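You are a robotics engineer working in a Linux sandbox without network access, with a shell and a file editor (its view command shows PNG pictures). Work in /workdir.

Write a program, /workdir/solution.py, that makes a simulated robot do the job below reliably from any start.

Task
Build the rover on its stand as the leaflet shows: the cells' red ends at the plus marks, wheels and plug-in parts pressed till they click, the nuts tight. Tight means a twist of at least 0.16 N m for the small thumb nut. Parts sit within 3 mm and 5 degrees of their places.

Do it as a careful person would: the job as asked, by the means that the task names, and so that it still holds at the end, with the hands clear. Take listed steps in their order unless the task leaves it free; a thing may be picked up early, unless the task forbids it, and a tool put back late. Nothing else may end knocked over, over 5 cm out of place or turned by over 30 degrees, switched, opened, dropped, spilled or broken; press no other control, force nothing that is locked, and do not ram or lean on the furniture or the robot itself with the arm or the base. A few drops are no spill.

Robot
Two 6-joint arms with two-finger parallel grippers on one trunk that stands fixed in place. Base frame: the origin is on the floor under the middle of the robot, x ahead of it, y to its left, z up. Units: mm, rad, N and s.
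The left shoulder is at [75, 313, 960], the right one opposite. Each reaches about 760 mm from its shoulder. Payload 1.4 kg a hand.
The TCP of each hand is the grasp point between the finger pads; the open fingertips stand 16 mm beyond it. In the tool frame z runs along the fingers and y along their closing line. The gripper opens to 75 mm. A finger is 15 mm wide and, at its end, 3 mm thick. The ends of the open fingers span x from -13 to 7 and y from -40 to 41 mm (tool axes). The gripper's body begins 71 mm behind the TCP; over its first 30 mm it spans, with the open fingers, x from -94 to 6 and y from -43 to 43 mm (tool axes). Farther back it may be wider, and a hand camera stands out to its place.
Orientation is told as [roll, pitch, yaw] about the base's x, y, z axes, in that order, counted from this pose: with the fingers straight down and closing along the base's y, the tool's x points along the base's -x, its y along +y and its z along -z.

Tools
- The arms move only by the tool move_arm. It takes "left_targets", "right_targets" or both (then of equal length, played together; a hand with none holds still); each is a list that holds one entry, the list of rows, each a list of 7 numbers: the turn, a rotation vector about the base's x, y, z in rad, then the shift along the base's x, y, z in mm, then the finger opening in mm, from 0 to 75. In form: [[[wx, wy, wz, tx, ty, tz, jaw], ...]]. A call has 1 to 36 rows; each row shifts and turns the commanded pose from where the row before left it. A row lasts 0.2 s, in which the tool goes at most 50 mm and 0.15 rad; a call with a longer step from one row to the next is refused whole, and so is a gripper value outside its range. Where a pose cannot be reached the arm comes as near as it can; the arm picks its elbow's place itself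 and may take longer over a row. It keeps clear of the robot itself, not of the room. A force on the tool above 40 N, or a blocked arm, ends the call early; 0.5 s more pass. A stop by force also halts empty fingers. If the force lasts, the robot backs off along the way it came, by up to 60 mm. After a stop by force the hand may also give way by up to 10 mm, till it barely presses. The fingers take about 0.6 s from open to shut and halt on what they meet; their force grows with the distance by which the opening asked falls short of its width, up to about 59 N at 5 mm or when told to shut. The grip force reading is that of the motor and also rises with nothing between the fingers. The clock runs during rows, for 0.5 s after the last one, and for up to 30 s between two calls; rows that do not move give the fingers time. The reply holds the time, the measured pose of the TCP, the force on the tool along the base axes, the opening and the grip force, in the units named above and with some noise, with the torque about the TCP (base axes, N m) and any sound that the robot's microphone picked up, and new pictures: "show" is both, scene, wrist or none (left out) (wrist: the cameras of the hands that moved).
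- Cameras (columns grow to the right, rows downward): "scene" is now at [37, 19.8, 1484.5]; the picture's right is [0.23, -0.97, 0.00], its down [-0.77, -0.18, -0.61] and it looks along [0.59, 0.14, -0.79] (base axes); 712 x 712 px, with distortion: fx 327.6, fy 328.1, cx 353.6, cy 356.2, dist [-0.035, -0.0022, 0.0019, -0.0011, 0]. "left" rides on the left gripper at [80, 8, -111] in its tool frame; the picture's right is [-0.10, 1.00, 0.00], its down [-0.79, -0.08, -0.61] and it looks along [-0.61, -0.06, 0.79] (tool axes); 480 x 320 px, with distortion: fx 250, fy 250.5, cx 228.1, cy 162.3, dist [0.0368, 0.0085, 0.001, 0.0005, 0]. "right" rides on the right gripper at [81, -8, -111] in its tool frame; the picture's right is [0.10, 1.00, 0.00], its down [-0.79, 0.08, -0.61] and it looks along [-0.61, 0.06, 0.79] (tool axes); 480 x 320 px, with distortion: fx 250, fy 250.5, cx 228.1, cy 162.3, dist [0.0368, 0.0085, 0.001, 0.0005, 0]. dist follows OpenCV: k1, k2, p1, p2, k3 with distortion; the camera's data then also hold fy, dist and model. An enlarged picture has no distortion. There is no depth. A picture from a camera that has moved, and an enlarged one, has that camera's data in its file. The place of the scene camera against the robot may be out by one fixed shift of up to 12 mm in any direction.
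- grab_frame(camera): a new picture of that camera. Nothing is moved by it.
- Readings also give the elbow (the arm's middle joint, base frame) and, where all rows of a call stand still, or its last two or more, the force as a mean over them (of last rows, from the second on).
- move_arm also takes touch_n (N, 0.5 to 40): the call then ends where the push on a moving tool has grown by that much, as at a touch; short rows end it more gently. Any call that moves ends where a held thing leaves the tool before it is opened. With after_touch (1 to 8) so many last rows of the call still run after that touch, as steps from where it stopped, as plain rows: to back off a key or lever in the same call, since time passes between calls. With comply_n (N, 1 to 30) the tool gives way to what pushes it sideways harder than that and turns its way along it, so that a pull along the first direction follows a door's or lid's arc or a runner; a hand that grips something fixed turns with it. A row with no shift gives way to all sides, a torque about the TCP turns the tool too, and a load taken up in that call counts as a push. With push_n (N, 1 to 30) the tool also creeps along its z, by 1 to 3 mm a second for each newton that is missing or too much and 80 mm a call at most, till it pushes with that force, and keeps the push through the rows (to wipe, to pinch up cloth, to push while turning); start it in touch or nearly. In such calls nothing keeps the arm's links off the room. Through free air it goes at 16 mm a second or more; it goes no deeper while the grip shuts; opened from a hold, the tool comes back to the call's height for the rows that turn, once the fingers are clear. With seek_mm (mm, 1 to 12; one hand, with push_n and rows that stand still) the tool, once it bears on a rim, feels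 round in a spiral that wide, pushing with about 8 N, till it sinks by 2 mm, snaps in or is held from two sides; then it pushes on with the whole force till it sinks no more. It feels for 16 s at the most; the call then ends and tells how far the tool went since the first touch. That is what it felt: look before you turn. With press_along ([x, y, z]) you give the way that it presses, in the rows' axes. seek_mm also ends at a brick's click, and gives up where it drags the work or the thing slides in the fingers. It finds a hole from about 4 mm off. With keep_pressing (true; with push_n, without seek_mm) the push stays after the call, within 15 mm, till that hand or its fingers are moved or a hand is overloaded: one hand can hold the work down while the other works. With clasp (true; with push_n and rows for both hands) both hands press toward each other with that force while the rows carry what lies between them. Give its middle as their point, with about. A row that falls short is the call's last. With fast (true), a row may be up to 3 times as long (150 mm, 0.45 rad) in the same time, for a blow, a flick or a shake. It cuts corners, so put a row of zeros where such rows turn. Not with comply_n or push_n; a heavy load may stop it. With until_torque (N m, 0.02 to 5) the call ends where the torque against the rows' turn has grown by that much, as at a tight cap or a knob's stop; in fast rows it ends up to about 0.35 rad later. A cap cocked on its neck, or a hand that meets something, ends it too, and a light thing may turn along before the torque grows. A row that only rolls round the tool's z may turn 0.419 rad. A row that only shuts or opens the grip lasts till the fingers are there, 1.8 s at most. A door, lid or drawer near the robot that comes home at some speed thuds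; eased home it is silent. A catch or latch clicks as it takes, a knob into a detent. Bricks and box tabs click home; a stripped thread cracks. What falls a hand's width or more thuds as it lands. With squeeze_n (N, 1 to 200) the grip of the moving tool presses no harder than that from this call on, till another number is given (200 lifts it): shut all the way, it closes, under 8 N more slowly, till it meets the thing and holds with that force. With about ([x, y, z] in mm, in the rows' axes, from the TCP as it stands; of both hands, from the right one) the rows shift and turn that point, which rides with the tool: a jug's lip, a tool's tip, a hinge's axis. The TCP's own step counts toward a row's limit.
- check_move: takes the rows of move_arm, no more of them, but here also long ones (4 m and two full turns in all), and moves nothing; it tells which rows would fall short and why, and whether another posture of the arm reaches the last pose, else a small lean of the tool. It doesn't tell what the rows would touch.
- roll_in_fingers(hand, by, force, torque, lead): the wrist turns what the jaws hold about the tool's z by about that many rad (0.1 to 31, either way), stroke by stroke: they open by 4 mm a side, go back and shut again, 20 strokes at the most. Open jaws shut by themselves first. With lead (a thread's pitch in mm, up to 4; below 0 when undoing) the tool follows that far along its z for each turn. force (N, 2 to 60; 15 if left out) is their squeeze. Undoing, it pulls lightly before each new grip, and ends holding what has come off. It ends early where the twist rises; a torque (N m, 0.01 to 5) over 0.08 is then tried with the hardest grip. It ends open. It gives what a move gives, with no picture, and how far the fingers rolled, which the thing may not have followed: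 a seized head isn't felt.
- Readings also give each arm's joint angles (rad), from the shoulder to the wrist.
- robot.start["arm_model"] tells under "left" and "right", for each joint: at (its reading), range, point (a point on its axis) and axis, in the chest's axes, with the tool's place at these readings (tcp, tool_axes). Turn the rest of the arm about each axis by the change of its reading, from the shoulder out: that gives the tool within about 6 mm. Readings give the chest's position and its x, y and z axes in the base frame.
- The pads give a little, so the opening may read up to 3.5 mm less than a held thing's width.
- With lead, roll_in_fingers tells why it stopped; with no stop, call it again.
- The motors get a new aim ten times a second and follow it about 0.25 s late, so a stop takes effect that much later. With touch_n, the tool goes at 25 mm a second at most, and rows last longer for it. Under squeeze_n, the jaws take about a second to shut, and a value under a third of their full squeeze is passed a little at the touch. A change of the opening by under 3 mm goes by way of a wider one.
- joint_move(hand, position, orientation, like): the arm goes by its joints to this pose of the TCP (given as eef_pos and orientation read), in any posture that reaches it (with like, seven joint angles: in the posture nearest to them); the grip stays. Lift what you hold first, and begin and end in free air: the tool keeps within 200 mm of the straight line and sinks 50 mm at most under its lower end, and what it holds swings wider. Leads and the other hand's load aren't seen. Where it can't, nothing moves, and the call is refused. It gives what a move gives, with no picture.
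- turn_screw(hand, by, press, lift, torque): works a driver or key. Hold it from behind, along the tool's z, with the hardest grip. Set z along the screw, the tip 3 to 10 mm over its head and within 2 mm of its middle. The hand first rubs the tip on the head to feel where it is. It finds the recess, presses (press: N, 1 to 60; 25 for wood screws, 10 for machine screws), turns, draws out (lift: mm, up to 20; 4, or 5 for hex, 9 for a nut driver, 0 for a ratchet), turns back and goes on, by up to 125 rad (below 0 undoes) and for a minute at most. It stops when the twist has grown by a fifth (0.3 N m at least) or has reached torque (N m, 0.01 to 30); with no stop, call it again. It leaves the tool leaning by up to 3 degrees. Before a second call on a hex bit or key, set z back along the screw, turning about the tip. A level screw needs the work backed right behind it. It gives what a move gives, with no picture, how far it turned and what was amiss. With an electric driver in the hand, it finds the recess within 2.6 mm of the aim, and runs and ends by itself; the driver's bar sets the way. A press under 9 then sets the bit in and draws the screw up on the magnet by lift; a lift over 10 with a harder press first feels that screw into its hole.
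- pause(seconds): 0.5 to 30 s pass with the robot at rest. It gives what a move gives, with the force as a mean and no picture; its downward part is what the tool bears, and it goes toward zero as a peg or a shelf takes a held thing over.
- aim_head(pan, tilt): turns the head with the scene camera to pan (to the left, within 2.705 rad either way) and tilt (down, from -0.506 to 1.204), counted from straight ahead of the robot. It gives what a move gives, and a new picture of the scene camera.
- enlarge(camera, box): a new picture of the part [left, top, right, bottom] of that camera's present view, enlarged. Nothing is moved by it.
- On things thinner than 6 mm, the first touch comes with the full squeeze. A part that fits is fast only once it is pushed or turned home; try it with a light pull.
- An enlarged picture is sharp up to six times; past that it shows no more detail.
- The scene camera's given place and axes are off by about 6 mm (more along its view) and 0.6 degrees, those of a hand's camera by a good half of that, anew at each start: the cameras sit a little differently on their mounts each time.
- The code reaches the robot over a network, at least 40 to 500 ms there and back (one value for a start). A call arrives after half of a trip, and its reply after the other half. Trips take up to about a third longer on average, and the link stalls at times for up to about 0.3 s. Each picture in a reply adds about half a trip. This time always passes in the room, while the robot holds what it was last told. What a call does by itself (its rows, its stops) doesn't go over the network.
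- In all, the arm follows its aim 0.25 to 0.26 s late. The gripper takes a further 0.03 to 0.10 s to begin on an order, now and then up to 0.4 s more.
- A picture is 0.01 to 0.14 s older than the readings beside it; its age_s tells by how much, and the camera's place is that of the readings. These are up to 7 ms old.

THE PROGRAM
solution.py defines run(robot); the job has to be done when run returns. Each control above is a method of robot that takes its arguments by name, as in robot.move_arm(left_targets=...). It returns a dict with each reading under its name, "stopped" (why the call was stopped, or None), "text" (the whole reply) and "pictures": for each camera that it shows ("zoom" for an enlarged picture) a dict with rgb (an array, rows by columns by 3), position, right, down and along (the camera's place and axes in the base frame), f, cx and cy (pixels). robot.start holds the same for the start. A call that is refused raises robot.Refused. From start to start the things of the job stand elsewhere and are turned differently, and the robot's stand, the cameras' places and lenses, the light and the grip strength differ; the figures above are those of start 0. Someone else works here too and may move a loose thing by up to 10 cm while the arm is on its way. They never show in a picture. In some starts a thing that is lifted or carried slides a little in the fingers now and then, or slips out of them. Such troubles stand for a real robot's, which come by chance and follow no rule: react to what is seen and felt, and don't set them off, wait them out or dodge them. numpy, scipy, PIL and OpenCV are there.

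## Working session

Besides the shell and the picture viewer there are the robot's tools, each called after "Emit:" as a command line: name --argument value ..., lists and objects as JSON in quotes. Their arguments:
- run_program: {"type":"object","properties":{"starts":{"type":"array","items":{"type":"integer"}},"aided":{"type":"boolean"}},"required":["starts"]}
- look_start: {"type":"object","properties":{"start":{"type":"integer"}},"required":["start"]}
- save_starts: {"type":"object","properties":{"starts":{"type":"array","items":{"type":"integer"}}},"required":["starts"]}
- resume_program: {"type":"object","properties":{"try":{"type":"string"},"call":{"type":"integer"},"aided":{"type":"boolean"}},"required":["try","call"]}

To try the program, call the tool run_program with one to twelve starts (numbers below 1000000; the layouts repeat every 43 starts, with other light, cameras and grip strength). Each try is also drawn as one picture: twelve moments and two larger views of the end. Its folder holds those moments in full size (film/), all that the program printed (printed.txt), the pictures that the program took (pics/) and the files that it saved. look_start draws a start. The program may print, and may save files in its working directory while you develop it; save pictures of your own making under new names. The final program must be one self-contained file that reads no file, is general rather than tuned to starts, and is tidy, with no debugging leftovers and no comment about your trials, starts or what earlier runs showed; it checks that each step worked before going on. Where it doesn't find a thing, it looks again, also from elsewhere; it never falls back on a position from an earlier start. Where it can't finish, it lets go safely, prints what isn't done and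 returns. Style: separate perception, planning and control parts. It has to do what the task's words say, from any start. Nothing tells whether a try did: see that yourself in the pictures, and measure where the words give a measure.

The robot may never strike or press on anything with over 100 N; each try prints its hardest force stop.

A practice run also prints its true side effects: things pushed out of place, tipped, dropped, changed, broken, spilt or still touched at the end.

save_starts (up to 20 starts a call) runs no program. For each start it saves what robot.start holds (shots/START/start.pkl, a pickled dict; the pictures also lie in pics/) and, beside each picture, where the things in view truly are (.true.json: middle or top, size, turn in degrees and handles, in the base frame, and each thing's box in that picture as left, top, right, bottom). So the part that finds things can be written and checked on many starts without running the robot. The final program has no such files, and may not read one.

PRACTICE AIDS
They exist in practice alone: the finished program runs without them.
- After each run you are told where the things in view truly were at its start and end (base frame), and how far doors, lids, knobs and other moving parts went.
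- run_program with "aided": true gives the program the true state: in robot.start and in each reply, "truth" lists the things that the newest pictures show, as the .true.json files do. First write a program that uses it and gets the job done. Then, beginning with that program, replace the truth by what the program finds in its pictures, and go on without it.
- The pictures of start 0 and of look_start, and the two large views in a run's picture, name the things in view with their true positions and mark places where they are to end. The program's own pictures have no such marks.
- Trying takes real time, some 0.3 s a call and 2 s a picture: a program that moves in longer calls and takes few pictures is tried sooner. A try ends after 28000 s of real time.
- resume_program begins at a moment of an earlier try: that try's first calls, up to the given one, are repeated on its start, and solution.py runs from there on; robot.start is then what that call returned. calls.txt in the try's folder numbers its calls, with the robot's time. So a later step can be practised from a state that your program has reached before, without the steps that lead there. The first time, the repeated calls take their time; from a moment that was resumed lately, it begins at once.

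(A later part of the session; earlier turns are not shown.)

```bash
cd /workdir; ls; ls runs | tail -30; wc -l src/*.py; cat dev/use.sh
```

```text
dev
pics
runs
shots
solution.py
src
start0
tmp
016_start6
016_start7
016_start8
016_start9
017_start7
018_start1
018_start12
018_start13
018_start14
018_start15
018_start16
018_start17
018_start18
018_start4
018_start6
018_start7
018_start9
019_start1
020_start0
020_start1
020_start10
020_start11
020_start13
020_start19
020_start2
020_start3
020_start4
020_start5
020_start7
020_start8
   155 src/a_geometry.py
   224 src/b_models.py
   335 src/c_vision.py
   428 src/d_bench.py
   289 src/e_arm.py
   204 src/f_eyes.py
   495 src/g_plan.py
   480 src/h_work.py
  2610 total
#!/bin/bash
# usage: use.sh 'python expression in s giving the steps' [real seconds]
cat > /workdir/solution.py <<EOT
import os; os.environ['OMP_NUM_THREADS']=os.environ['OPENBLAS_NUM_THREADS']='1'
import sys; sys.path[:0]=['/workdir/dev','/workdir/src']
import rig
def run(robot):
    s=int(os.getcwd().split('start')[-1].split('/')[0].split('_')[0])
    rig.drive(robot,$1,${2:-1e9})
EOT
```

```bash
cd /workdir; cat src/h_work.py
```

```text
from g_plan import *


# ======================================================================
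# Control: taking, placing, pressing and screwing
# ======================================================================

class Hands:
    """Carries out the planner's moves, one arm at a time, and checks each by sight, feel or sound."""

    SQUEEZE, TRIES = 40, 4
    NUT_REST, PITCH = 5.2, 0.8

    def __init__(self, eyes, planner):
        self.eyes, self.planner, self.bench, self.busy = eyes, planner, eyes.bench, None

    def use(self, arm):
        """Give the bench to one arm, or to none."""
        if self.busy not in (None, arm):
            self.travel(self.busy, parking(self.busy))
        self.busy = arm

    def travel(self, arm, joints):
        arm.move(route(arm, joints, Terrain(self.bench, [arm.load])))

    def hover(self, arm, tool, rise):
        self.travel(arm, arm.calibration.joints(above(arm, tool, Terrain(self.bench, [arm.load]), rise)))

    def withdraw(self, arm):
        """Draw the hand up till it stands clear."""
        out = shifted(arm.pose, 20 * (way_out if arm.load is None else way_up)(arm.pose))
        arm.follow(arm.line(out, 5) + arm.line(above(arm, out, Terrain(self.bench, [arm.load]), 0), 15, out))

    def calibrate(self, arm):
        """Learn where the camera sits on the hand and how the joints err."""
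        self.use(arm)
        doubt = spread(0.35, 3)
        for joints, opening in self.planner.practice_postures(arm):
            arm.jaw = opening
            arm.follow(route(arm, joints, Terrain(self.bench)), rest=1)
            if opening > 40:
                doubt = self.eyes.find_mount(arm, doubt)
            self.eyes.look(arm)

    def check_reach(self, arm, tool, way):
        """Shun a pose if the robot's own body may be in the way there or on the way in."""
        tool = shifted(tool, -4 * X)
        if not arm.can_reach([shifted(tool, way + 25 * Z), shifted(tool, way), tool]):
            arm.shunned.append((tool, 8.0))
            raise Trouble("the robot's body is in the way")

    def visit(self, carry):
        """Bring the open hand over the part that it is to take, and see how that lies."""
        arm, tool = carry.arm, carry.start @ carry.grasp
        self.use(arm)
        self.check_reach(arm, tool, 25 * way_out(tool))
        self.check_reach(arm, carry.goal @ carry.grasp, (carry.part.kind.depth + 6) * carry.entry)
        carry.part.pose, arm.jaw = carry.start, carry.opening
        self.hover(arm, shifted(tool, 25 * way_out(tool)), 10)
        self.eyes.locate(arm, carry.part)

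    def straddle(self, arm, part, grasp, see):
        """Lower the open fingers round a part; see is the way to look at it from close by."""
        tool = part.pose @ grasp
        out = way_out(tool)
        rise = 4 + np.max((apply(part.pose, part.shape.points) - apply(tool, 16 * Z)) @ out)
        arm.go(shifted(tool, rise * out), 8)
        see(arm, part)
        if not is_near(part.pose @ grasp, tool, 8, 15):
            raise Trouble(f"the {part.kind.name} has been moved")
        tool = part.pose @ grasp
        arm.settle(shifted(tool, rise * out), out, 1.5)
        arm.go(tool, 4, free=False)
        note("down", difference(arm.pose, tool))
        if not is_near(arm.pose, tool, 5.5, 3):
            arm.shunned.append((tool, 1.0))
            raise Trouble(f"the fingers do not get round the {part.kind.name}")
        arm.take_stock()
        arm.settle(tool, 0 * out, 1.4, 2)

    def take(self, carry):
        arm, part = carry.arm, carry.part
        self.straddle(arm, part, carry.grasp, self.eyes.locate)
        before = arm.pose
        arm.grip(0, self.SQUEEZE, rest=2)
        note("shut", arm.width, carry.width, difference(arm.pose, part.pose @ carry.grasp), difference(arm.pose, before))
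        if not -3.5 < arm.width - carry.width < 2.5:
            arm.shunned.append((before, 1.0))
            arm.grip(carry.opening, rest=1)
            part.rough = True
            raise Trouble(f"the fingers have not shut on the {part.kind.name} as they should")
        closing = arm.pose[:3, 1]
        part.pose = shifted(part.pose, closing * (closing @ (arm.pose @ inverse(carry.grasp) - part.pose)[:3, 3]))
        self.eyes.see_grasped(arm, part)
        if carry.engaged:
            carry.goal = turned_like(part.kind, carry.goal, part.pose)
        else:
            self.withdraw(arm)

    def check_load(self, arm):
        if not self.eyes.see_load(arm):
            raise Trouble(f"the {arm.name} hand's camera does not make out the {arm.load.kind.name} or the bench")

    def deliver(self, carry):
        """Bring the held part into its seat; if it is not bound there or does not go in, rest it on the bench."""
        arm = carry.arm
        if carry.seat:
            if any(self.try_seat(carry, attempt) for attempt in range(self.TRIES)):
                return self.release(carry)
            arm.shunned.append((carry.goal @ carry.grasp, 1.5))
        if (carry.seat or not self.planner.adjust(carry)) and not self.planner.set_down(carry):
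            raise Trouble(f"no place is found for the {carry.part.kind.name}")
        self.hover(arm, carry.tool(10), 5)
        self.eyes.see_load(arm)
        arm.go(carry.tool(5), 6)
        arm.settle(carry.tool(5), Z, 2)
        arm.go(carry.tool(-3), 2, rest=1, free=False)
        self.release(carry)

    def approach(self, carry):
        """Bring the held part before its seat; tell whether it still sits in the fingers as planned."""
        arm, kind, hold = carry.arm, carry.part.kind, carry.arm.hold
        if not self.planner.adjust(carry):
            return False
        if kind is NUT:
            self.planner.first_turn(carry)
        self.hover(arm, carry.tool(kind.depth + 6), 5)
        self.check_load(arm)
        if not is_near(arm.hold, hold, 3, 4):
            return False
        arm.go(carry.tool(kind.depth + 4), 6)
        self.check_load(arm)
        arm.settle(carry.tool(kind.depth + 3), carry.entry, 0.7)
        note("ready", difference(arm.pose, carry.tool(kind.depth + 3)))
        return True

    def try_seat(self, carry, attempt):
        """Tell whether the held part has gone into its seat; if not, it is drawn back."""
        arm, kind, entered = carry.arm, carry.part.kind, carry.engaged
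        if not (entered or self.approach(carry)):
            return False
        arm.sounds, carry.engaged = [], True
        if kind is NUT:
            if self.start_nut(carry, 2 + 0.6 * attempt):
                return True
        elif entered or self.enter(carry, 3.5 + 0.7 * attempt):
            if self.press_home(carry) if kind.push else self.slide_home(carry):
                return True
        if carry.way_left() < (8 if kind is NUT else kind.depth - 2) and self.is_fast(carry):
            self.press(carry, kind.push + 2)
            return True
        print(f"The {kind.name} has not gone in.")
        arm.go(carry.tool(kind.depth + 6), 4)
        carry.engaged = False
        self.withdraw(arm)
        return False

    def is_fast(self, carry):
        """Tell whether the part stands up to a short pull; a longer one would lift the chassis off its stand."""
        arm, way = carry.arm, max(carry.way_left(), 0)
        for pull in (7, 15) if way > 1.5 else (7,):
            arm.go(carry.tool(way + pull), 2, rest=1, free=False)
            if self.eyes.look(arm).sure and carry.way_left() > way + 2:
                return False
        note("FAST", way, carry.way_left())
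        return True

    def lean(self, carry, way):
        """Bring the part to some way short of its goal and let it bear lightly on whatever stops it."""
        arm, force = carry.arm, carry.gentle_force()
        arm.move(arm.line(carry.tool(way), 2) + [carry.bearing(way, force * k / 3) for k in (1, 2, 3)], rest=1, free=False)
        note("probe", force, difference(arm.pose, carry.tool(0)), carry.part.kind.depth)

    def feel(self, carry, way, radius):
        """Rub the part round in a spiral while it bears lightly on whatever stops it; the aim allows for where it has strayed."""
        force, twist, middle = carry.gentle_force(), 0.015 * (carry.part.kind is DECK), np.clip(-0.7 * carry.aside(), -2, 2)
        spiral = [carry.bearing(way, force, middle + radius * (k + 4) / 28 * np.array([np.cos(k * np.pi / 4), np.sin(k * np.pi / 4)]),
                                twist * np.sin(k / 2)) for k in range(25)]
        carry.arm.move(spiral + [carry.bearing(way, force, middle), carry.bearing(way, force)], rest=1, free=False)
        note("felt", difference(carry.arm.pose, carry.tool(0)))

    def enter(self, carry, radius):
        """Find the mouth of the seat; tell whether the part is in it, unless the seat is too shallow to tell."""
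        depth = carry.part.kind.depth
        self.lean(carry, depth - 2)
        if carry.way_left() > depth - 4.5:
            self.feel(carry, depth - 2, radius)
        return carry.way_left() < depth - 4.5 or depth < 8 and carry.part.kind.push > 0

    def slide_home(self, carry):
        arm = carry.arm
        arm.go(carry.tool(-3), 3, rest=1, free=False)
        for again in (True, False):
            self.eyes.see_load(arm)
            note("seen", difference(arm.pose @ arm.hold, carry.goal))
            if is_near(arm.pose @ arm.hold, carry.goal, 6.5 if carry.part.kind is SPACER else 2.5, 3.5) and carry.way_left() < 3.5:
                return True
            if again:
                self.feel(carry, -2, 2)
                arm.go(carry.tool(-2), 3, free=False)
        return False

    def press(self, carry, force):
        """Push the part straight toward its seat with some force; tell whether it has clicked."""
        arm, way = carry.arm, max(carry.way_left(), 0)
        rising = [carry.bearing(way * (1 - share), force * share) for share in np.linspace(0.2, 1, 9)]
        arm.follow(rising + rising[-1:] * 3 + [carry.bearing(0, force * share) for share in (0.6, 0.3, 0.1, 0)], free=False)
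        note("pushed", force, difference(arm.pose, carry.tool(0)))
        return [s for s in arm.sounds if s in ("snap", "pop")][-1:] == ["snap"]

    def press_home(self, carry):
        """Press ever harder till the part clicks; if it is all but home, the fingertips may be what holds it up."""
        rises = [1.5, 2.0] if carry.entry[2] > 0.9 else []
        for more in (0, 4, 8, 11):
            if more and rises and carry.way_left() < 4:
                self.grip_higher(carry, rises.pop())
            elif more:
                self.feel(carry, carry.way_left() - 2, 3.5)
            if self.press(carry, carry.part.kind.push + more):
                return True
        return False

    def grip_higher(self, carry, rise):
        """Shift the fingers up on a part that stands in its seat."""
        arm, before = carry.arm, carry.arm.pose
        arm.load, hold = None, arm.hold
        arm.grip(carry.release, rest=1)
        arm.settle(shifted(before, (rise + 0.4) * Z), 0 * Z, 0.8, 3)
        arm.grip(0, self.SQUEEZE, rest=2)
        arm.load, arm.hold = carry.part, inverse(shifted(before, Z * (arm.pose - before)[2, 3])) @ before @ hold
        note("regrip", difference(arm.pose, before), arm.width)

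    def start_nut(self, carry, radius):
        """Set the nut on its post and give it a first turn."""
        arm, way, angle = carry.arm, self.NUT_REST - 1, carry.turn
        self.lean(carry, way)
        self.feel(carry, way, radius)
        turns = np.linspace(0, -angle, int(angle / 0.14) + 2)[1:]
        arm.move([carry.bearing(way, carry.gentle_force(), spin=a) for a in turns] + [carry.bearing(way, 0, spin=-angle)], free=False)
        carry.goal = nudged(carry.goal, np.r_[-angle * Z, 0 * Z])
        self.eyes.see_load(arm)
        note("seen", difference(arm.pose @ arm.hold, carry.goal))
        return is_near(spun_like(NUT, arm.pose @ arm.hold, carry.goal), shifted(carry.goal, (self.NUT_REST - 0.6) * Z), 2.2, 6)

    def release(self, carry):
        arm, part = carry.arm, carry.part
        screwed = part.kind is NUT and carry.seat is not None
        part.pose, part.seat, part.level, arm.load = shifted(carry.goal, screwed * self.NUT_REST * Z), carry.seat, True, None
        arm.sounds = []
        arm.grip(carry.release, rest=1)
        self.withdraw(arm)
        seen = self.eyes.see_left(arm, part)
        if part.seat and part.kind is WHEEL and not seen:
            self.level_wheel(carry)
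        if "pop" in arm.sounds or not (seen or screwed or part.seat and part.kind.push):
            part.seat, part.rough = None, True
            raise Trouble(f"the {part.kind.name} has not stayed where it was put")

    def level_wheel(self, carry):
        """Draw a mounted wheel gently outward, so that its motor drops back if it has ridden up in its bay."""
        arm = carry.arm
        arm.go(shifted(carry.tool(0), 30 * Z), 8)
        arm.settle(shifted(carry.tool(0), 30 * Z), Z, 1.5)
        arm.go(carry.tool(0), 4, free=False)
        arm.grip(0, 15, rest=2)
        arm.move([carry.bearing(0, -force) for force in (1, 2, 3, 3, 2, 1, 0)], rest=1, free=False)
        arm.grip(carry.release, rest=1)
        self.withdraw(arm)
        note("levelled", self.eyes.see_left(arm, carry.part))

    def put_back(self, carry):
        """Rest whatever the fingers hold, by feel alone, where it was taken."""
        arm, tool = carry.arm, carry.start @ carry.grasp
        try:
            self.withdraw(arm)
            self.hover(arm, tool, 30)
        except (Trouble, Slip):
            tool = shifted(arm.pose, (self.bench.level - arm.pose[2, 3]) * Z)
        arm.load = None
        arm.follow(arm.line(shifted(tool, -5 * Z), 4), free=False, touch_n=5)
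        arm.grip(arm.width + 10, rest=1)

    def recover(self, carry):
        """Leave the busy hand empty and clear of the bench; a part that may have entered its seat is let go there."""
        arm = self.busy
        if arm is None:
            return
        if arm.load is not None and carry.engaged:
            arm.load.pose, arm.load.rough, arm.load = shifted(carry.goal, max(carry.way_left(), 0) * carry.entry), True, None
            arm.grip(carry.release, rest=1)
        elif arm.load is not None:
            part, arm.load = arm.load, None
            arm.grip(0, self.SQUEEZE, rest=3)
            if arm.width > 3:
                arm.load, arm.held_width = part, arm.width
                self.put_back(carry)
            self.bench.lose(part)
        elif arm.jaw == 0 and arm.width > 1:
            arm.grip(arm.width + 9, rest=1)
        if Terrain(self.bench).headroom(apply(arm.pose, carried_points(arm))) < 15:
            self.withdraw(arm)

    def tighten(self, nut):
        """Turn a nut down, stroke by stroke, till it twice stands up to a firm twist."""
        stroke = self.planner.stroke(nut)
        arm, turned, stops = stroke.arm, 0.0, 0
        note("stroke", arm.name, stroke.cost, np.degrees(stroke.angle), np.degrees(np.arccos(-stroke.tool(0, 0)[2, 2])))
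        self.use(arm)
        nut.pose, arm.jaw = shifted(stroke.start, stroke.height(nut) * Z), stroke.OPENING
        self.hover(arm, stroke.tool(0, 25), 0)
        self.eyes.see_nut(arm, nut)
        self.straddle(arm, nut, stroke.grasp, self.eyes.see_nut)
        for count in itertools.count(1):
            firm = stops > 0 or turned > 18 * np.pi
            push = 0 if stroke.height(nut) < 3.5 else 1.5 if turned < 4 * np.pi else 4
            angle, stopped = self.turn_nut(stroke, nut, firm, push)
            turned, stops = turned + angle, stops + 1 if stopped else 0
            if stops == 3 or turned > 24 * np.pi:
                break
            if count % 4 == 0:
                self.eyes.see_nut(arm, nut)
            arm.settle(stroke.tool(0, stroke.height(nut)), 0 * Z, 2.5, 2)
        self.withdraw(arm)
        self.eyes.see_nut(arm, nut)
        if stops < 3 or stroke.height(nut) > 1.8:
            arm.shunned.append((stroke.tool(0, 0), 1.5))
            raise Trouble("the nut has not come down tight")

    def turn_nut(self, stroke, nut, firm, push):
        """One stroke there and back; returns the angle turned and whether the twist has stopped it."""
        arm, height = stroke.arm, stroke.height(nut)
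        angle, pace, squeeze, torque = (min(stroke.angle, 1.2), 0.04, 45, 0.3) if firm else (stroke.angle, 0.14, 20, 0.2)
        lower = max(height - self.PITCH * angle / (2 * np.pi), 0)
        path = stroke.path((0, angle), (height, lower), pace, push) + [arm.calibration.joints(stroke.tool(angle, lower))]
        arm.jaw = 0
        stopped = not arm.follow(path, pause=1, free=False, squeeze_n=squeeze, until_torque=torque)
        reached = -difference(arm.pose, stroke.tool(0, height))[2]
        note("turned", firm, arm.width, np.degrees(reached), difference(arm.pose, stroke.tool(reached, lower)), stroke.drift)
        if arm.width < 15:
            self.withdraw(arm)
            arm.grip(stroke.OPENING, rest=1)
            if not self.eyes.see_nut(arm, nut):
                self.bench.lose(nut)
            raise Trouble("the fingers have lost the nut")
        if stopped and "torque" not in arm.halt:
            arm.shunned.append((stroke.tool(reached, 0), 1.5))
            raise Trouble(f"the hand was stopped at the nut: {arm.halt}")
        if not stopped and not firm:
            stroke.drift[:2] += 0.4 * difference(arm.pose, stroke.tool(reached, lower))[3:5]
        nut.pose, arm.jaw = shifted(stroke.start, (height if stopped else lower) * Z), stroke.OPENING
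        arm.move(stroke.path((reached, 0), (stroke.height(nut),) * 2, 0.14), pause=1, squeeze_n=200)
        return reached, stopped


# ======================================================================
# The job
# ======================================================================

class Builder:
    """Goes through the leaflet's steps, and tries again when one has not worked."""

    ATTEMPTS = 18

    def __init__(self, robot):
        self.arms = [Arm(robot, "left"), Arm(robot, "right")]
        for arm in self.arms:
            arm.follow(arm.sweep(parking(arm)))
        self.eyes = Eyes(robot)
        self.bench = self.eyes.bench
        self.planner = Planner(self.bench, self.arms)
        self.hands = Hands(self.eyes, self.planner)
        self.mishaps = (Trouble, Slip, robot.Refused, np.linalg.LinAlgError)
        self.carry = None

    def prepare(self):
        for arm in reversed(self.arms):
            self.hands.calibrate(arm)
        self.scan(self.bench.chassis.pose[:3, 3] + 100 * X)

    def look_down_on(self, place):
        """Bring a hand's camera over a place; returns its arm, or None if neither gets there."""
        lookout = self.planner.lookout(place)
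        if lookout is not None:
            arm, tool = lookout
            self.hands.use(arm)
            arm.jaw = WIDEST_JAW
            with contextlib.suppress(Trouble):
                self.hands.travel(arm, arm.calibration.joints(tool))
                return arm
        return None

    def scan(self, near, kind=None):
        """Look over the bench with the hands' cameras till it lacks no part, or none of one kind."""
        for place in self.planner.scan_places(near):
            if not any(kind in (None, k) for k in self.bench.lacking()):
                return
            arm = self.look_down_on(place)
            if arm is not None:
                self.eyes.scan(arm)

    def find(self, kind):
        """Look for the parts of some kind that have got lost; one at least has to be known."""
        if kind not in self.bench.lacking():
            return
        near = self.carry.part.middle if self.carry else self.bench.chassis.pose[:3, 3]
        self.hands.use(None)
        self.eyes.review()
        self.scan(near, kind)
        if not self.bench.loose(kind):
            self.hands.use(None)
            self.eyes.review(least=0.8)
        if not self.bench.loose(kind):
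            self.bench.refuted = []
            raise Trouble(f"the {kind.name} is nowhere to be seen")

    def reconsider(self, seat):
        """Look again, from near, at the loose parts that belong in a seat or seem to lie in its way."""
        place = (self.bench.chassis.pose @ seat.pose)[:3, 3]
        for part in [p for p in self.bench.parts if p.seat is None and (p.kind is seat.kind or p.rough and length(p.middle - place) < 120)]:
            part.rough, arm = True, self.look_down_on(part.middle)
            if arm is None:
                self.bench.lose(part)
            else:
                self.eyes.locate(arm, part)

    def bring(self, seat):
        """Carry a part to a seat, or one stage nearer to it."""
        self.find(seat.kind)
        try:
            carry = self.carry = self.planner.next_carry(seat)
        except Trouble:
            self.reconsider(seat)
            raise
        note("carry", seat.name, carry)
        self.hands.visit(carry)
        way = self.planner.way_in(carry.part, seat)
        carry.engaged = carry.seat is not None and np.isfinite(way)
        if not seat.kind.push and way < (np.inf if seat.kind is NUT else 2):
            carry.part.seat = seat
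        elif self.planner.confirm(carry):
            self.hands.take(carry)
            self.hands.deliver(carry)

    def mount(self, seat):
        """Tell whether a step has been done."""
        for _ in range(self.ATTEMPTS):
            try:
                if self.bench.mounted(seat) is None:
                    self.bring(seat)
                if self.bench.mounted(seat) is not None:
                    if seat.kind is NUT:
                        self.hands.tighten(self.bench.mounted(seat))
                    return True
            except self.mishaps as mishap:
                print(f"{seat.name}: {mishap}")
                if self.carry:
                    self.carry.shun(0.5)
                with contextlib.suppress(*self.mishaps):
                    self.hands.recover(self.carry)
        return False

    def stand_clear(self):
        for _ in range(3):
            with contextlib.suppress(*self.mishaps):
                self.hands.recover(self.carry)
                return self.hands.use(None)
            self.hands.withdraw(self.hands.busy)


def run(robot):
    left = list(STEPS)
    try:
        builder = Builder(robot)
        builder.prepare()
        while left and builder.mount(left[0]):
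            left.pop(0)
        builder.stand_clear()
    except Trouble as trouble:
        print(f"Stopped: {trouble}.")
    print("Not done: " + ", ".join(seat.name for seat in left) + "." if left else "The rover is built.")
```

```bash
cd /workdir; cat src/g_plan.py
```

```text
from f_eyes import *


# ======================================================================
# Planning: which hand takes a part, how, and along which way
# ======================================================================

def lattice(corners, pace):
    """Points that cover a quadrilateral."""
    a, b, c, d = np.asarray(corners, float)
    u, v = (np.linspace(0, 1, int(max(length(p), length(q)) / pace) + 2) for p, q in ((b - a, c - d), (d - a, c - b)))
    u, v = u[:, None, None], v[None, :, None]
    return ((1 - u) * (1 - v) * a + u * (1 - v) * b + u * v * c + (1 - u) * v * d).reshape(-1, 3)


def block_skin(x0, x1, y0, y1, z0, z1, pace):
    ring = [(x0, y0), (x1, y0), (x1, y1), (x0, y1)]
    sides = [[(*a, z0), (*b, z0), (*b, z1), (*a, z1)] for a, b in zip(ring, ring[1:] + ring[:1])]
    return np.vstack([lattice(face, pace) for face in sides + [[(*p, z1) for p in ring]]])


@functools.cache
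def hand_skin():
    """Points on the shut hand, how each moves as the jaws open, and the gap that it should keep from things."""
    finger = np.vstack([lattice([(a[1], a[k], a[0]), (a[2], a[k], a[0]), (b[2], b[k], b[0]), (b[1], b[k], b[0])], 5 if b[0] > -20 else 12)
                        for a, b in zip(FINGER_SECTIONS, FINGER_SECTIONS[1:]) for k in (3, 4)])
    rigid = np.vstack([block_skin(-94, 6, -43, 43, -100, -70, 16), block_skin(-94, 25, -50, 50, -200, -105, 30),
                       block_skin(20, 96, -24, 24, -135, -97, 16)])
    points = np.vstack([finger, finger * [1, -1, 1], rigid])
    opening = np.repeat([0.5, -0.5, 0], [len(finger), len(finger), len(rigid)])[:, None] * Y
    return points, opening, np.interp(-points[:, 2], [-10, 70], [2.5, 8])


def hand_points(opening):
    points, slide, _ = hand_skin()
    return points + slide * np.asarray(opening)[..., None, None]


class Terrain:
    """A map of the heights on the bench, in cells of 1 mm."""

    GAPS, HALF = (0, 1, 2, 3, 5, 8, 16), np.array([340, 620])

    def __init__(self, bench, without=()):
        self.corner = bench.chassis.pose[:2, 3] - self.HALF
        heights = np.full(2 * self.HALF, bench.level, np.float32)
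        for body in bench.bodies([bench.mat, *without]) + bench.obstacles:
            points, planes = apply(body.pose, body.shape.points), body.shape.planes @ inverse(body.pose)
            for (a, b), (c, d) in zip(body.shape.point_ranges, body.shape.face_ranges):
                self.raise_to(heights, points[a:b], planes[c:d])
        self.maps = {}
        for gap in range(self.GAPS[-1] + 1):
            if gap in self.GAPS:
                self.maps[gap] = heights
            heights = cv2.dilate(heights, cv2.getStructuringElement(cv2.MORPH_RECT if gap % 2 else cv2.MORPH_CROSS, (3, 3)))

    def raise_to(self, heights, points, planes):
        """Raise the map to the upper side of a convex solid."""
        flat = points[:, :2] - self.corner
        low, high = (np.clip(v, 0, heights.shape).astype(int) for v in (flat.min(axis=0), flat.max(axis=0) + 2))
        if np.all(high > low):
            inside = cv2.fillConvexPoly(np.zeros(high - low, np.uint8), cv2.convexHull(np.int32((flat - low)[:, ::-1] * 16)), 1, shift=4)
            x, y = (np.arange(a, b) + c for a, b, c in zip(low, high, self.corner))
            top = np.full(inside.shape, points[:, 2].max())
            for a, b, c, d in planes[planes[:, 2] > 0.2]:
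                top = np.minimum(top, -(a * x[:, None] + b * y + d) / c)
            window = heights[low[0]:high[0], low[1]:high[1]]
            np.maximum(window, top, out=window, where=inside > 0, casting="unsafe")

    def heights(self, points, gap):
        """The greatest heights within a gap round some points."""
        x, y = (np.clip((points[..., k] - self.corner[k] + 0.5).astype(int), 0, 2 * self.HALF[k] - 1) for k in (0, 1))
        return self.maps[gap][x, y]

    def clearance(self, points):
        """How far, up to 8 mm, each point is from the things on the bench."""
        clear = np.full(points.shape[:-1], 8.0)
        near = points[..., 2] < self.heights(points, 8) + 8
        close = points[near]
        clear[near] = np.max([np.minimum(gap, close[:, 2] - self.heights(close, gap)) for gap in self.GAPS[:-1]], axis=0)
        return clear

    def headroom(self, points):
        """How far some points stand above all that is near them."""
        return (points[..., 2] - self.heights(points, 16)).min(axis=-1)

    def room(self, points):
        """Like the headroom, but a wall beside the points only counts by how near it is."""
        return np.maximum(points[..., 2] - self.heights(points, 16), self.clearance(points) - 8).min(axis=-1)


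class Grasps:
    """Ways to hold a kind of part: the tool's pose in the part's frame, the width and a cost for each.

    turns are the turns that map the part onto itself; those that turn it over cost a little.
    """

    def __init__(self, kind, tools, widths, costs):
        self.tools, self.widths, self.costs = np.array(tools), np.array(widths), np.array(costs)
        spins = [np.eye(3)] if kind.axis is None else [turn(kind.axis * a) for a in np.radians(np.arange(0, 360, 10))]
        self.turns = np.array([pose(axes=twin @ spin) for twin in kind.twins for spin in spins])
        self.turn_costs = (0 if kind is SPACER else 0.8) * (np.arange(len(self.turns)) >= len(spins))


@functools.cache
def grasps_of(kind):
    """All the grasps in which the fingers meet a part only with their pads."""
    found, shape = [], kind.shape
    for point, closing, width, cost in kind.pinches:
        skin = hand_points(width + 1.5)
        skin = skin[skin[:, 2] > -110]
        lengthwise = kind.axis is not None and abs(closing @ kind.axis) > 0.9
        start = -X if closing[2] > 0.9 else unit(np.cross(closing, np.cross(closing, Z)))
        pitches = np.radians(np.arange(-45, 46, 15) if lengthwise else np.arange(0, 360, 7.5))
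        signs = (1, -1) if kind.axis is None or lengthwise else (1,)
        for pitch, sign, (bite, loss) in itertools.product(pitches, signs, kind.bites):
            along = turn(closing * pitch) @ start
            tool = pose(point - bite * along, np.c_[np.cross(sign * closing, along), sign * closing, along])
            points = apply(tool, skin)
            points = points[np.linalg.norm(points - kind.middle, axis=1) < kind.radius + 1]
            depth = np.maximum.reduceat(points @ shape.planes[:, :3].T + shape.planes[:, 3], [a for a, _ in shape.face_ranges], axis=1)
            if depth.min(initial=1) > 0.2:
                found.append((tool, width, cost + loss))
    return Grasps(kind, *zip(*found))


def posture_costs(arm, tools, entry=Z, fine=False):
    """Best are joints far from their stops, fingers that point down and close level, and a camera that looks down past the robot.

    For fine work it matters more that the camera looks down, since it tells distances along its view poorly.
    """
    costs = np.full(tools.shape[:-2], np.inf)
    downward = (tools[..., 2, 2] < -0.5) & (np.abs(tools[..., 2, 1]) < 0.65)
    T = tools[downward]
    away = T.copy()
    away[:, :3, 3] += 20 * entry + 45 * Z
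    q = arm.calibration.joints(T)
    margin = np.minimum(arm.margin(q), arm.margin(arm.calibration.joints(away)))
    view, place, to_camera = -(T[:, 2, :3] @ arm.mount[:3, 2]), T[:, :3, 3], T[:, :3, :3] @ arm.mount[:3, 3]
    passing = place + to_camera * np.clip((PLATE_TOP - place[:, 2:]) / np.maximum(to_camera[:, 2:], 1), 0, 1)
    hidden = np.clip((PLATE_FRONT + 25 - passing[:, 0]) / 15, 0, 1) * (np.abs(passing[:, 1]) < PLATE_SIDE)
    cost = (0.6 * np.maximum(0.16 / np.maximum(margin, 0.03) - 1, 0) + 4 * np.maximum(q[:, 2] - 2.5, 0) + 1.5 * (1 + T[:, 2, 2])
            + 6 * T[:, 2, 1] ** 2 + 4.5 * np.maximum(0.6 - view, 0) + 10 * fine * np.maximum(0.5 - view, 0) + 6 * hidden)
    for tool, loss in arm.shunned:
        unlike = (3 - np.sum(T[:, :3, :3] * tool[:3, :3], axis=(1, 2))) / 0.1 + np.sum((place - tool[:3, 3]) ** 2, axis=1) / 20 ** 2
        cost += loss * np.exp(-unlike)
    costs[downward] = np.where(margin > 0.03, cost, np.inf)
    return costs


def crowding(tools, openings, terrain):
    """A cost for how near the hand comes to things at each of some poses; the robot keeps a wide-open hand off its plate."""
    costs = np.zeros(len(tools))
    for k in range(0, len(tools), 100):
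        turns, places = np.swapaxes(tools[k:k + 100, :3, :3], 1, 2), tools[k:k + 100, None, :3, 3]
        share = (terrain.clearance(hand_points(openings[k:k + 100]) @ turns + places) / hand_skin()[2]).min(axis=1, initial=1)
        costs[k:k + 100] = np.where(share > 0.3, 6 * (1 - share) ** 2, np.inf)
        if places[..., 0].min() < PLATE_FRONT + 150:
            x, y, z = np.moveaxis(hand_points(WIDEST_JAW) @ turns + places, -1, 0)
            beside = (z > PLATE_BOTTOM - 8) & (z < PLATE_TOP - 20) & (np.abs(y) < PLATE_SIDE + 10)
            costs[k:k + 100] += 0.25 * (beside * (PLATE_FRONT + 20 - x)).max(axis=1, initial=0)
    return costs


class Stance:
    """The best way for one arm to have each grasp on a part at one pose.

    It is worked out lazily: costs holds lower bounds until work_out has been called for a grasp.
    plays: by how much the fingers may open beyond the part's width, each with a cost.
    """

    TAKING, RELEASING = ((12, 0.0), (8, 0.2), (5, 0.6)), ((14, 0.0), (8.4, 0.05), (5.6, 0.2), (3.5, 0.6))

    def __init__(self, arm, grasps, at, terrain, entry=Z, releasing=False):
        self.arm, self.grasps, self.terrain, self.entry = arm, grasps, terrain, entry
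        self.plays = self.RELEASING if releasing else self.TAKING
        self.turned = at @ grasps.turns
        self.postures = posture_costs(arm, self.turned[None] @ grasps.tools[:, None], entry, releasing) + grasps.turn_costs
        self.costs = self.postures.min(axis=1)
        self.done = ~np.isfinite(self.costs)
        self.spins, self.openings = np.zeros(len(self.costs), int), np.zeros(len(self.costs))

    def work_out(self, chosen):
        chosen = chosen[~self.done[chosen]]
        self.costs[chosen], self.done[chosen] = np.inf, True
        for spins, (play, loss) in itertools.product(np.argsort(self.postures[chosen], axis=1).T, self.plays):
            hopeful = self.postures[chosen, spins] + loss < self.costs[chosen] - 0.1
            if hopeful.any():
                k, spin = chosen[hopeful], spins[hopeful]
                opening = np.minimum(self.grasps.widths[k] + play, WIDEST_JAW)
                costs = self.postures[k, spin] + loss + crowding(self.turned[spin] @ self.grasps.tools[k], opening, self.terrain)
                better = costs < self.costs[k]
                self.costs[k[better]], self.openings[k[better]], self.spins[k[better]] = costs[better], opening[better], spin[better]


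def cheapest(stances):
    """The cost and the number of the grasp that serves best in all of some stances."""
    while True:
        costs = stances[0].grasps.costs + sum(s.costs for s in stances)
        order = np.argsort(costs)
        if not np.isfinite(costs[order[0]]) or all(s.done[order[0]] for s in stances):
            return costs[order[0]], order[0]
        for stance in stances:
            stance.work_out(order[~stance.done[order] & np.isfinite(costs[order])][:12])


class Carry:
    """The cheapest way to take a part from one pose to another with one grasp, given a stance for each arm at both.

    engaged tells that the part may have entered its seat; turn is the first turn that a nut is to get there.
    """

    def __init__(self, takes, leaves):
        (self.cost, k), take, leave = min(((cheapest(pair), *pair) for pair in zip(takes, leaves)), key=lambda c: c[0][0])
        self.arm, self.entry, self.grasp, self.width = take.arm, leave.entry, take.grasps.tools[k], take.grasps.widths[k]
        self.start, self.opening, self.take_cost = take.turned[take.spins[k]], take.openings[k], take.costs[k]
        self.goal, self.release = leave.turned[leave.spins[k]], leave.openings[k]
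        self.part, self.seat, self.engaged, self.turn = None, None, False, 0.0

    def across(self):
        """Two directions square to the way in."""
        first = unit(X - self.entry * self.entry[0])
        return np.array([first, np.cross(self.entry, first)])

    def tool(self, way, aside=(0, 0), spin=0.0):
        """The tool's pose when the part is some way short of its goal, and maybe a little aside and spun."""
        return nudged(self.goal, np.r_[spin * self.entry, way * self.entry + aside @ self.across()]) @ inverse(self.arm.hold)

    def bearing(self, way, force, aside=(0, 0), spin=0.0):
        """The aim with which the part, if it is held up at that pose, is pressed toward its goal."""
        tool = self.tool(way, aside, spin)
        return self.arm.bearing(tool, (tool @ self.arm.hold)[:3, 3], -force * self.entry)

    def gentle_force(self):
        return 6.0 / self.arm.softness(self.goal[:3, 3], self.entry)

    def shun(self, loss):
        self.arm.shunned += [(self.start @ self.grasp, loss), (self.goal @ self.grasp, loss)]

    def way_left(self):
        return (self.arm.pose @ self.arm.hold - self.goal)[:3, 3] @ self.entry

    def aside(self):
        """How far the part is beside its way in."""
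        return self.across() @ (self.arm.pose @ self.arm.hold - self.goal)[:3, 3]


class Stroke:
    """The best clockwise turn that an arm can give a nut on its post with one of some grasps.

    drift is by how much the arm's reckoning has strayed from the post at the end of the turn.
    """

    STEP, LONGEST, OPENING = np.radians(5), 32, 32.0

    def __init__(self, arm, at, tools, losses, terrain):
        spins = np.array([at @ pose(axes=rot_z(-a)) for a in np.arange(72) * self.STEP])
        tools, losses = tools[(at @ tools)[:, 2, 2] < -0.5], losses[(at @ tools)[:, 2, 2] < -0.5]
        T = spins[None] @ tools[:, None]
        costs = posture_costs(arm, T)
        open_ = costs < 3.5
        cramped = crowding(T[open_], np.full(open_.sum(), self.OPENING), terrain)
        costs[open_] += np.where(cramped < 1.5, cramped, np.inf)
        costs[~open_] = np.inf
        worst = np.maximum.accumulate([np.roll(costs, -n, axis=1) for n in range(self.LONGEST + 1)])
        totals = 0.5 * worst + losses[:, None] + 30 / (np.arange(self.LONGEST + 1)[:, None, None] + 0.5)
        self.arm, self.cost, self.drift = arm, totals.min(initial=np.inf), np.zeros(3)
        if np.isfinite(self.cost):
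            n, k, spin = np.unravel_index(totals.argmin(), totals.shape)
            self.angle, self.start, self.grasp = n * self.STEP, spins[spin], tools[k]

    def tool(self, angle, height):
        """The tool's pose when it has turned by an angle, with the nut at some height over its seat."""
        return shifted(self.start, height * Z + self.drift * angle / self.angle) @ pose(axes=rot_z(-angle)) @ self.grasp

    def height(self, nut):
        return (nut.pose - self.start)[2, 3]

    def path(self, angles, heights, pace, force=0.0):
        n = int(abs(angles[1] - angles[0]) / pace) + 1
        return [self.arm.bearing(self.tool(*at), self.start[:3, 3], -force * Z)
                for at in np.linspace(*np.transpose([angles, heights]), n + 1)[1:]]


class Planner:
    """Chooses the next carry for a seat: straight there if it can, else to a better place on the bench."""

    REGRASP = 4.0

    def __init__(self, bench, arms):
        self.bench, self.arms = bench, arms

    def stances(self, kind, at, terrain, **options):
        return [Stance(arm, grasps_of(kind), at, terrain, **options) for arm in self.arms]

    def next_carry(self, seat):
        kind, chassis = seat.kind, self.bench.chassis.pose
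        takes = {p: self.stances(kind, p.pose, Terrain(self.bench, [p])) for p in self.bench.loose(kind)}
        parts = [p for p, stances in takes.items() if any(np.isfinite(cheapest([s])[0]) for s in stances)]
        if not parts:
            raise Trouble(f"no hand can get at the {kind.name}")
        takes = [takes[p] for p in parts]
        seats = [s for s in STEPS[STEPS.index(seat):] if s.kind is kind and self.bench.mounted(s) is None][:len(parts)]
        terrain = Terrain(self.bench, parts)
        leaves = [self.stances(kind, chassis @ s.pose, terrain, entry=chassis[:3, :3] @ s.entry, releasing=True) for s in seats]
        carries = [[Carry(take, leave) for take in takes] for leave in leaves]
        order = min(itertools.permutations(range(len(parts)), len(seats)), key=lambda order: 0.01 * self.way(parts[order[0]], seat)
                    * (kind is not SPACER) + sum(min(row[k].cost, 12) for row, k in zip(carries, order)))
        k = next((k for k in order if self.way(parts[k], seat) < 15), order[0])
        carry = carries[0][k]
        carry.seat = seat
        least = min(cheapest([s])[0] for s in leaves[0]) + min(cheapest([s])[0] for s in takes[k])
        if not np.isfinite(least):
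            raise Trouble(f"no hand can get at the place of the {kind.name}")
        if carry.cost > least + self.REGRASP:
            carry = min(carry, self.detour(parts[k], takes[k], leaves[0]), key=lambda c: c.cost)
        if not np.isfinite(carry.cost):
            raise Trouble(f"no way is found to bring the {kind.name} to its place")
        carry.part = parts[k]
        return carry

    def way(self, part, seat):
        return length(part.pose[:3, 3] - (self.bench.chassis.pose @ seat.pose)[:3, 3])

    def free_places(self, part, terrain):
        """Level places with room round them, in easy reach of the left, both or the right arm."""
        bench, room = self.bench, part.kind.radius + 14
        x0, y0 = bench.chassis.pose[:2, 3]
        spots = np.array([(x, y, 0) for x in np.arange(bench.front + room + 10, x0 + 130, 10) for y in np.arange(y0 - 480, y0 + 480, 10)])
        ring = np.array([(r * np.cos(a), r * np.sin(a), 0) for r in np.linspace(0, room, 5) for a in np.arange(12) * np.pi / 6])
        heights = terrain.heights(spots[:, None] + ring, 5)
        spots[:, 2] = heights.max(axis=1)
        spots = spots[(np.ptp(heights, axis=1) < 1) & (spots[:, 2] < bench.level + BOARD_HEIGHT + 1)]
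        cramped = np.clip(terrain.heights(spots[:, None] + 3 * ring, 16) - spots[:, 2:], 0, 40).mean(axis=1)
        return [spots[np.argmin(np.hypot(spots[:, 0] - 400, spots[:, 1] - y) + 8 * cramped)] for y in (260, 0, -260)] if len(spots) else []

    def resting_poses(self, part, terrain):
        """Poses in which a part can be put down at the free places."""
        kind = part.kind
        for place, rest in itertools.product(self.free_places(part, terrain), resting_turns(kind)):
            upright = kind.axis is not None and abs(rest[2] @ kind.axis) > 0.99
            if rest[2, 2] > 0.99 or kind is SPACER or part.pose[2, 2] < 0.8:
                for yaw in [0] if upright else np.radians(np.arange(0, 360 if len(kind.twins) == 1 else 180, 45)):
                    axes = rot_z(yaw) @ rest
                    yield pose(place - axes @ kind.middle - Z * ((kind.shape.points - kind.middle) @ axes[2]).min(), axes)

    def detour(self, part, takes, leaves):
        """The first carry of the cheapest chain that rests the part once or twice on its way."""
        terrain = Terrain(self.bench, [part])
        stops = [self.stances(part.kind, at, terrain) for at in self.resting_poses(part, terrain)]
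        carries = [Carry(takes, stop) for stop in stops]
        onward = np.array([Carry(stop, leaves).cost for stop in stops])
        totals = np.array([c.cost for c in carries]) + self.REGRASP + onward
        for k in np.argsort([c.cost for c in carries])[:8]:
            for later in np.argsort(onward)[:6]:
                ends = carries[k].cost + 2 * self.REGRASP + onward[later]
                if ends < totals.min():
                    totals[k] = min(totals[k], ends + Carry(stops[k], stops[later]).cost)
        for carry, total in zip(carries, totals):
            carry.cost = total
        return min(carries, key=lambda c: c.cost, default=Carry(takes, leaves))

    def confirm(self, carry):
        """Tell whether a carry is still good, now that its part has been seen from near."""
        part = carry.part
        tool = part.pose @ carry.grasp
        cost = posture_costs(carry.arm, tool[None]) + crowding(tool[None], np.array([carry.opening]), Terrain(self.bench, [part]))
        return is_near(tool, carry.start @ carry.grasp, 15, 17) and cost[0] < carry.take_cost + 1.5

    def way_in(self, part, seat):
        """How far a part that has entered a seat has still to go; infinite if it lies elsewhere."""
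        goal, entry = self.bench.chassis.pose @ seat.pose, self.bench.chassis.pose[:3, :3] @ seat.entry
        at = turned_like(part.kind, part.pose, goal)
        way = np.clip((at - goal)[:3, 3] @ entry, 0, part.kind.depth)
        return way if is_near(at, shifted(goal, way * entry), 2.5, 6) else np.inf

    def held(self, arm):
        return Grasps(arm.load.kind, [inverse(arm.hold)], [arm.held_width + 0.5], [0])

    def adjust(self, carry):
        """Bring a carry into line with how its part sits in the fingers; tell whether it can still be done."""
        arm = carry.arm
        stance = Stance(arm, self.held(arm), carry.goal, Terrain(self.bench, [arm.load]), carry.entry, releasing=True)
        if np.isfinite(cheapest([stance])[0]):
            carry.goal, carry.release = stance.turned[stance.spins[0]], stance.openings[0]
            return True
        return is_near(carry.tool(0), carry.goal @ carry.grasp, 3.5, 4)

    def set_down(self, carry):
        """Turn a carry into one that rests its part on the bench; tell whether a place is found."""
        arm = carry.arm
        terrain = Terrain(self.bench, [arm.load])
        stances = [Stance(arm, self.held(arm), at, terrain) for at in self.resting_poses(arm.load, terrain)]
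        stance = min(stances, key=lambda s: cheapest([s])[0], default=None)
        if stance is None or not np.isfinite(stance.costs[0]):
            return False
        carry.seat, carry.entry, carry.goal, carry.release = None, Z, stance.turned[stance.spins[0]], stance.openings[0]
        return True

    def first_turn(self, carry):
        """Spin the goal of a nut so that the hand can go on to turn it, and note by which angle it can."""
        arm = carry.arm
        over = pose(axes=NUT.twins[int(carry.goal[2, 2] < 0)])
        stroke = Stroke(arm, self.bench.chassis.pose @ carry.seat.pose, inverse(arm.hold @ over)[None], np.zeros(1),
                        Terrain(self.bench, [arm.load]))
        carry.goal, carry.turn = (stroke.start @ over, stroke.angle) if np.isfinite(stroke.cost) else (carry.goal, 0.0)

    def stroke(self, nut):
        at, terrain, grasps = self.bench.chassis.pose @ nut.seat.pose, Terrain(self.bench, [nut]), grasps_of(NUT)
        firm = grasps.costs < 0.8
        stroke = min((Stroke(arm, at, grasps.tools[firm], grasps.costs[firm], terrain) for arm in self.arms), key=lambda s: s.cost)
        if not np.isfinite(stroke.cost) or stroke.angle < 0.3:
            raise Trouble("no hand can turn the nut")
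        return stroke

    def practice_postures(self, arm):
        """Unlike postures over the bench, each with an opening, in which an arm can learn its errors."""
        side = -arm.linkage.sign
        for x, y, z, roll, pitch, opening in ((-130, 90, 130, 0, 0.15, 75), (-60, 170, 110, 0.9, 0.1, 45), (-70, 60, 90, -0.7, 0.45, 30)):
            place = self.bench.chassis.pose[:3, 3] + (x, side * y, z)
            out = place[:2] - arm.linkage.base[:2]
            axes = rot_z(np.arctan2(out[1], out[0])) @ rot_y(np.pi - pitch) @ rot_z(side * roll)
            while arm.margin(arm.calibration.joints(pose(place, axes))) < 0.1 and length(place[:2] - arm.linkage.base[:2]) > 300:
                place[:2] -= 10 * unit(out)
            yield arm.calibration.joints(pose(place, axes)), opening

    def lookout(self, place):
        """The arm and the tool pose that serve best to look at a place from above, or None."""
        terrain, rated = Terrain(self.bench), []
        axes = [pose(axes=rot_z(yaw) @ rot_y(np.pi + lean) @ rot_z(roll))
                for yaw, lean, roll in itertools.product(np.arange(12) * np.pi / 6, (0, 0.3, 0.6), np.arange(12) * np.pi / 6)]
        for arm in self.arms:
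            tools = pose(place) @ np.array(axes) @ pose(-apply(arm.mount, (0, -50, 250)))
            costs = posture_costs(arm, tools) + 3 * tools[:, 2, :3] @ arm.mount[:3, 2]
            rated += [(costs[k], arm, tools[k]) for k in np.argsort(costs)[:40]
                      if np.isfinite(costs[k]) and terrain.headroom(apply(tools[k], hand_points(WIDEST_JAW))) > 25]
        return min(rated, key=lambda r: r[0])[1:] if rated else None

    def scan_places(self, near):
        """Places whose surroundings cover the bench, beginning near some place."""
        middle = np.r_[self.bench.chassis.pose[:2, 3], self.bench.level]
        return sorted((middle + (x, y, 0) for x in (-90, 90) for y in (-400, -200, 0, 200, 400)), key=lambda p: length((p - near)[:2]))


def parking(arm):
    return arm.linkage.joints(pose((230, -480 * arm.linkage.sign, 1020), rot_y(np.pi)))


def carried_points(arm, opening=None):
    """Points on the hand and on what it holds, in the tool frame."""
    points = hand_points(arm.width if opening is None else opening)
    return points if arm.load is None else np.vstack([points, apply(arm.hold, arm.load.shape.points)])


def above(arm, tool, terrain, least, room=18):
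    """A pose at least some way over a tool pose, at which the hand and its load stand clear of the bench."""
    for rise in np.arange(least, least + 100, 4):
        lifted = shifted(tool, rise * Z)
        if terrain.headroom(apply(lifted, carried_points(arm))) > room:
            return lifted
    return shifted(tool, (least + 30) * Z)


def route(arm, goal, terrain):
    """Joint angles that lead to a posture over everything on the bench, and not much higher."""
    points, rated = carried_points(arm, max(arm.width, arm.jaw)), []
    ups = [np.array([0, -lift, fold, 0, 0, 0])
           for lift, fold in ((0, 0), (0.05, 0), (0.1, 0), (0.17, 0.03), (0.26, 0.08), (0.4, 0.25), (0.6, 0.5))]
    for first, last in sorted((pair for pair in np.ndindex(len(ups), len(ups)) if np.ptp(pair) < 3), key=sum):
        corners = [arm.q] + [arm.q + ups[first]] * (first > 0) + [goal + ups[last]] * (last > 0) + [goal]
        path = [q for start, end in zip(corners, corners[1:]) for q in arm.sweep(end, start)]
        tools = np.array([arm.calibration.tool(q) for q in [arm.q] + path])
        tools = np.concatenate([np.linspace(a, b, 4, endpoint=False) for a, b in zip(tools, tools[1:])] + [tools[-1:]])
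        room = terrain.room(points @ np.swapaxes(tools[:, :3, :3], 1, 2) + tools[:, None, :3, 3])
        way = np.r_[0, np.cumsum(np.linalg.norm(np.diff(tools[:, :3, 3], axis=0), axis=1))]
        wanted = np.minimum(np.minimum(room[0] + 0.2 * way, room[-1] + 0.2 * (way[-1] - way)) - 4, 30)
        shortfall = np.sum(np.maximum(wanted - room, 0) ** 2)
        rated.append((shortfall + 8 * (first + last), room.min() - min(room[0], room[-1], 8), path))
        if shortfall < 5:
            break
    _, spare, path = min(rated, key=lambda r: r[0] + 1e4 * (r[1] < -4))
    if spare < -4:
        raise Trouble("no free way is found for the arm")
    return path


def way_up(tool):
    """Straight up or, close to the robot's plate, up and away from that."""
    return unit(Z + X * np.clip((PLATE_FRONT + 62 - tool[0, 3]) / 30, 0, 1))


def way_out(tool):
    """The direction nearest to the way up in which open fingers slide off a part."""
    up, closing = way_up(tool), tool[:3, 1]
    return unit(up - (up @ closing) * closing)
```

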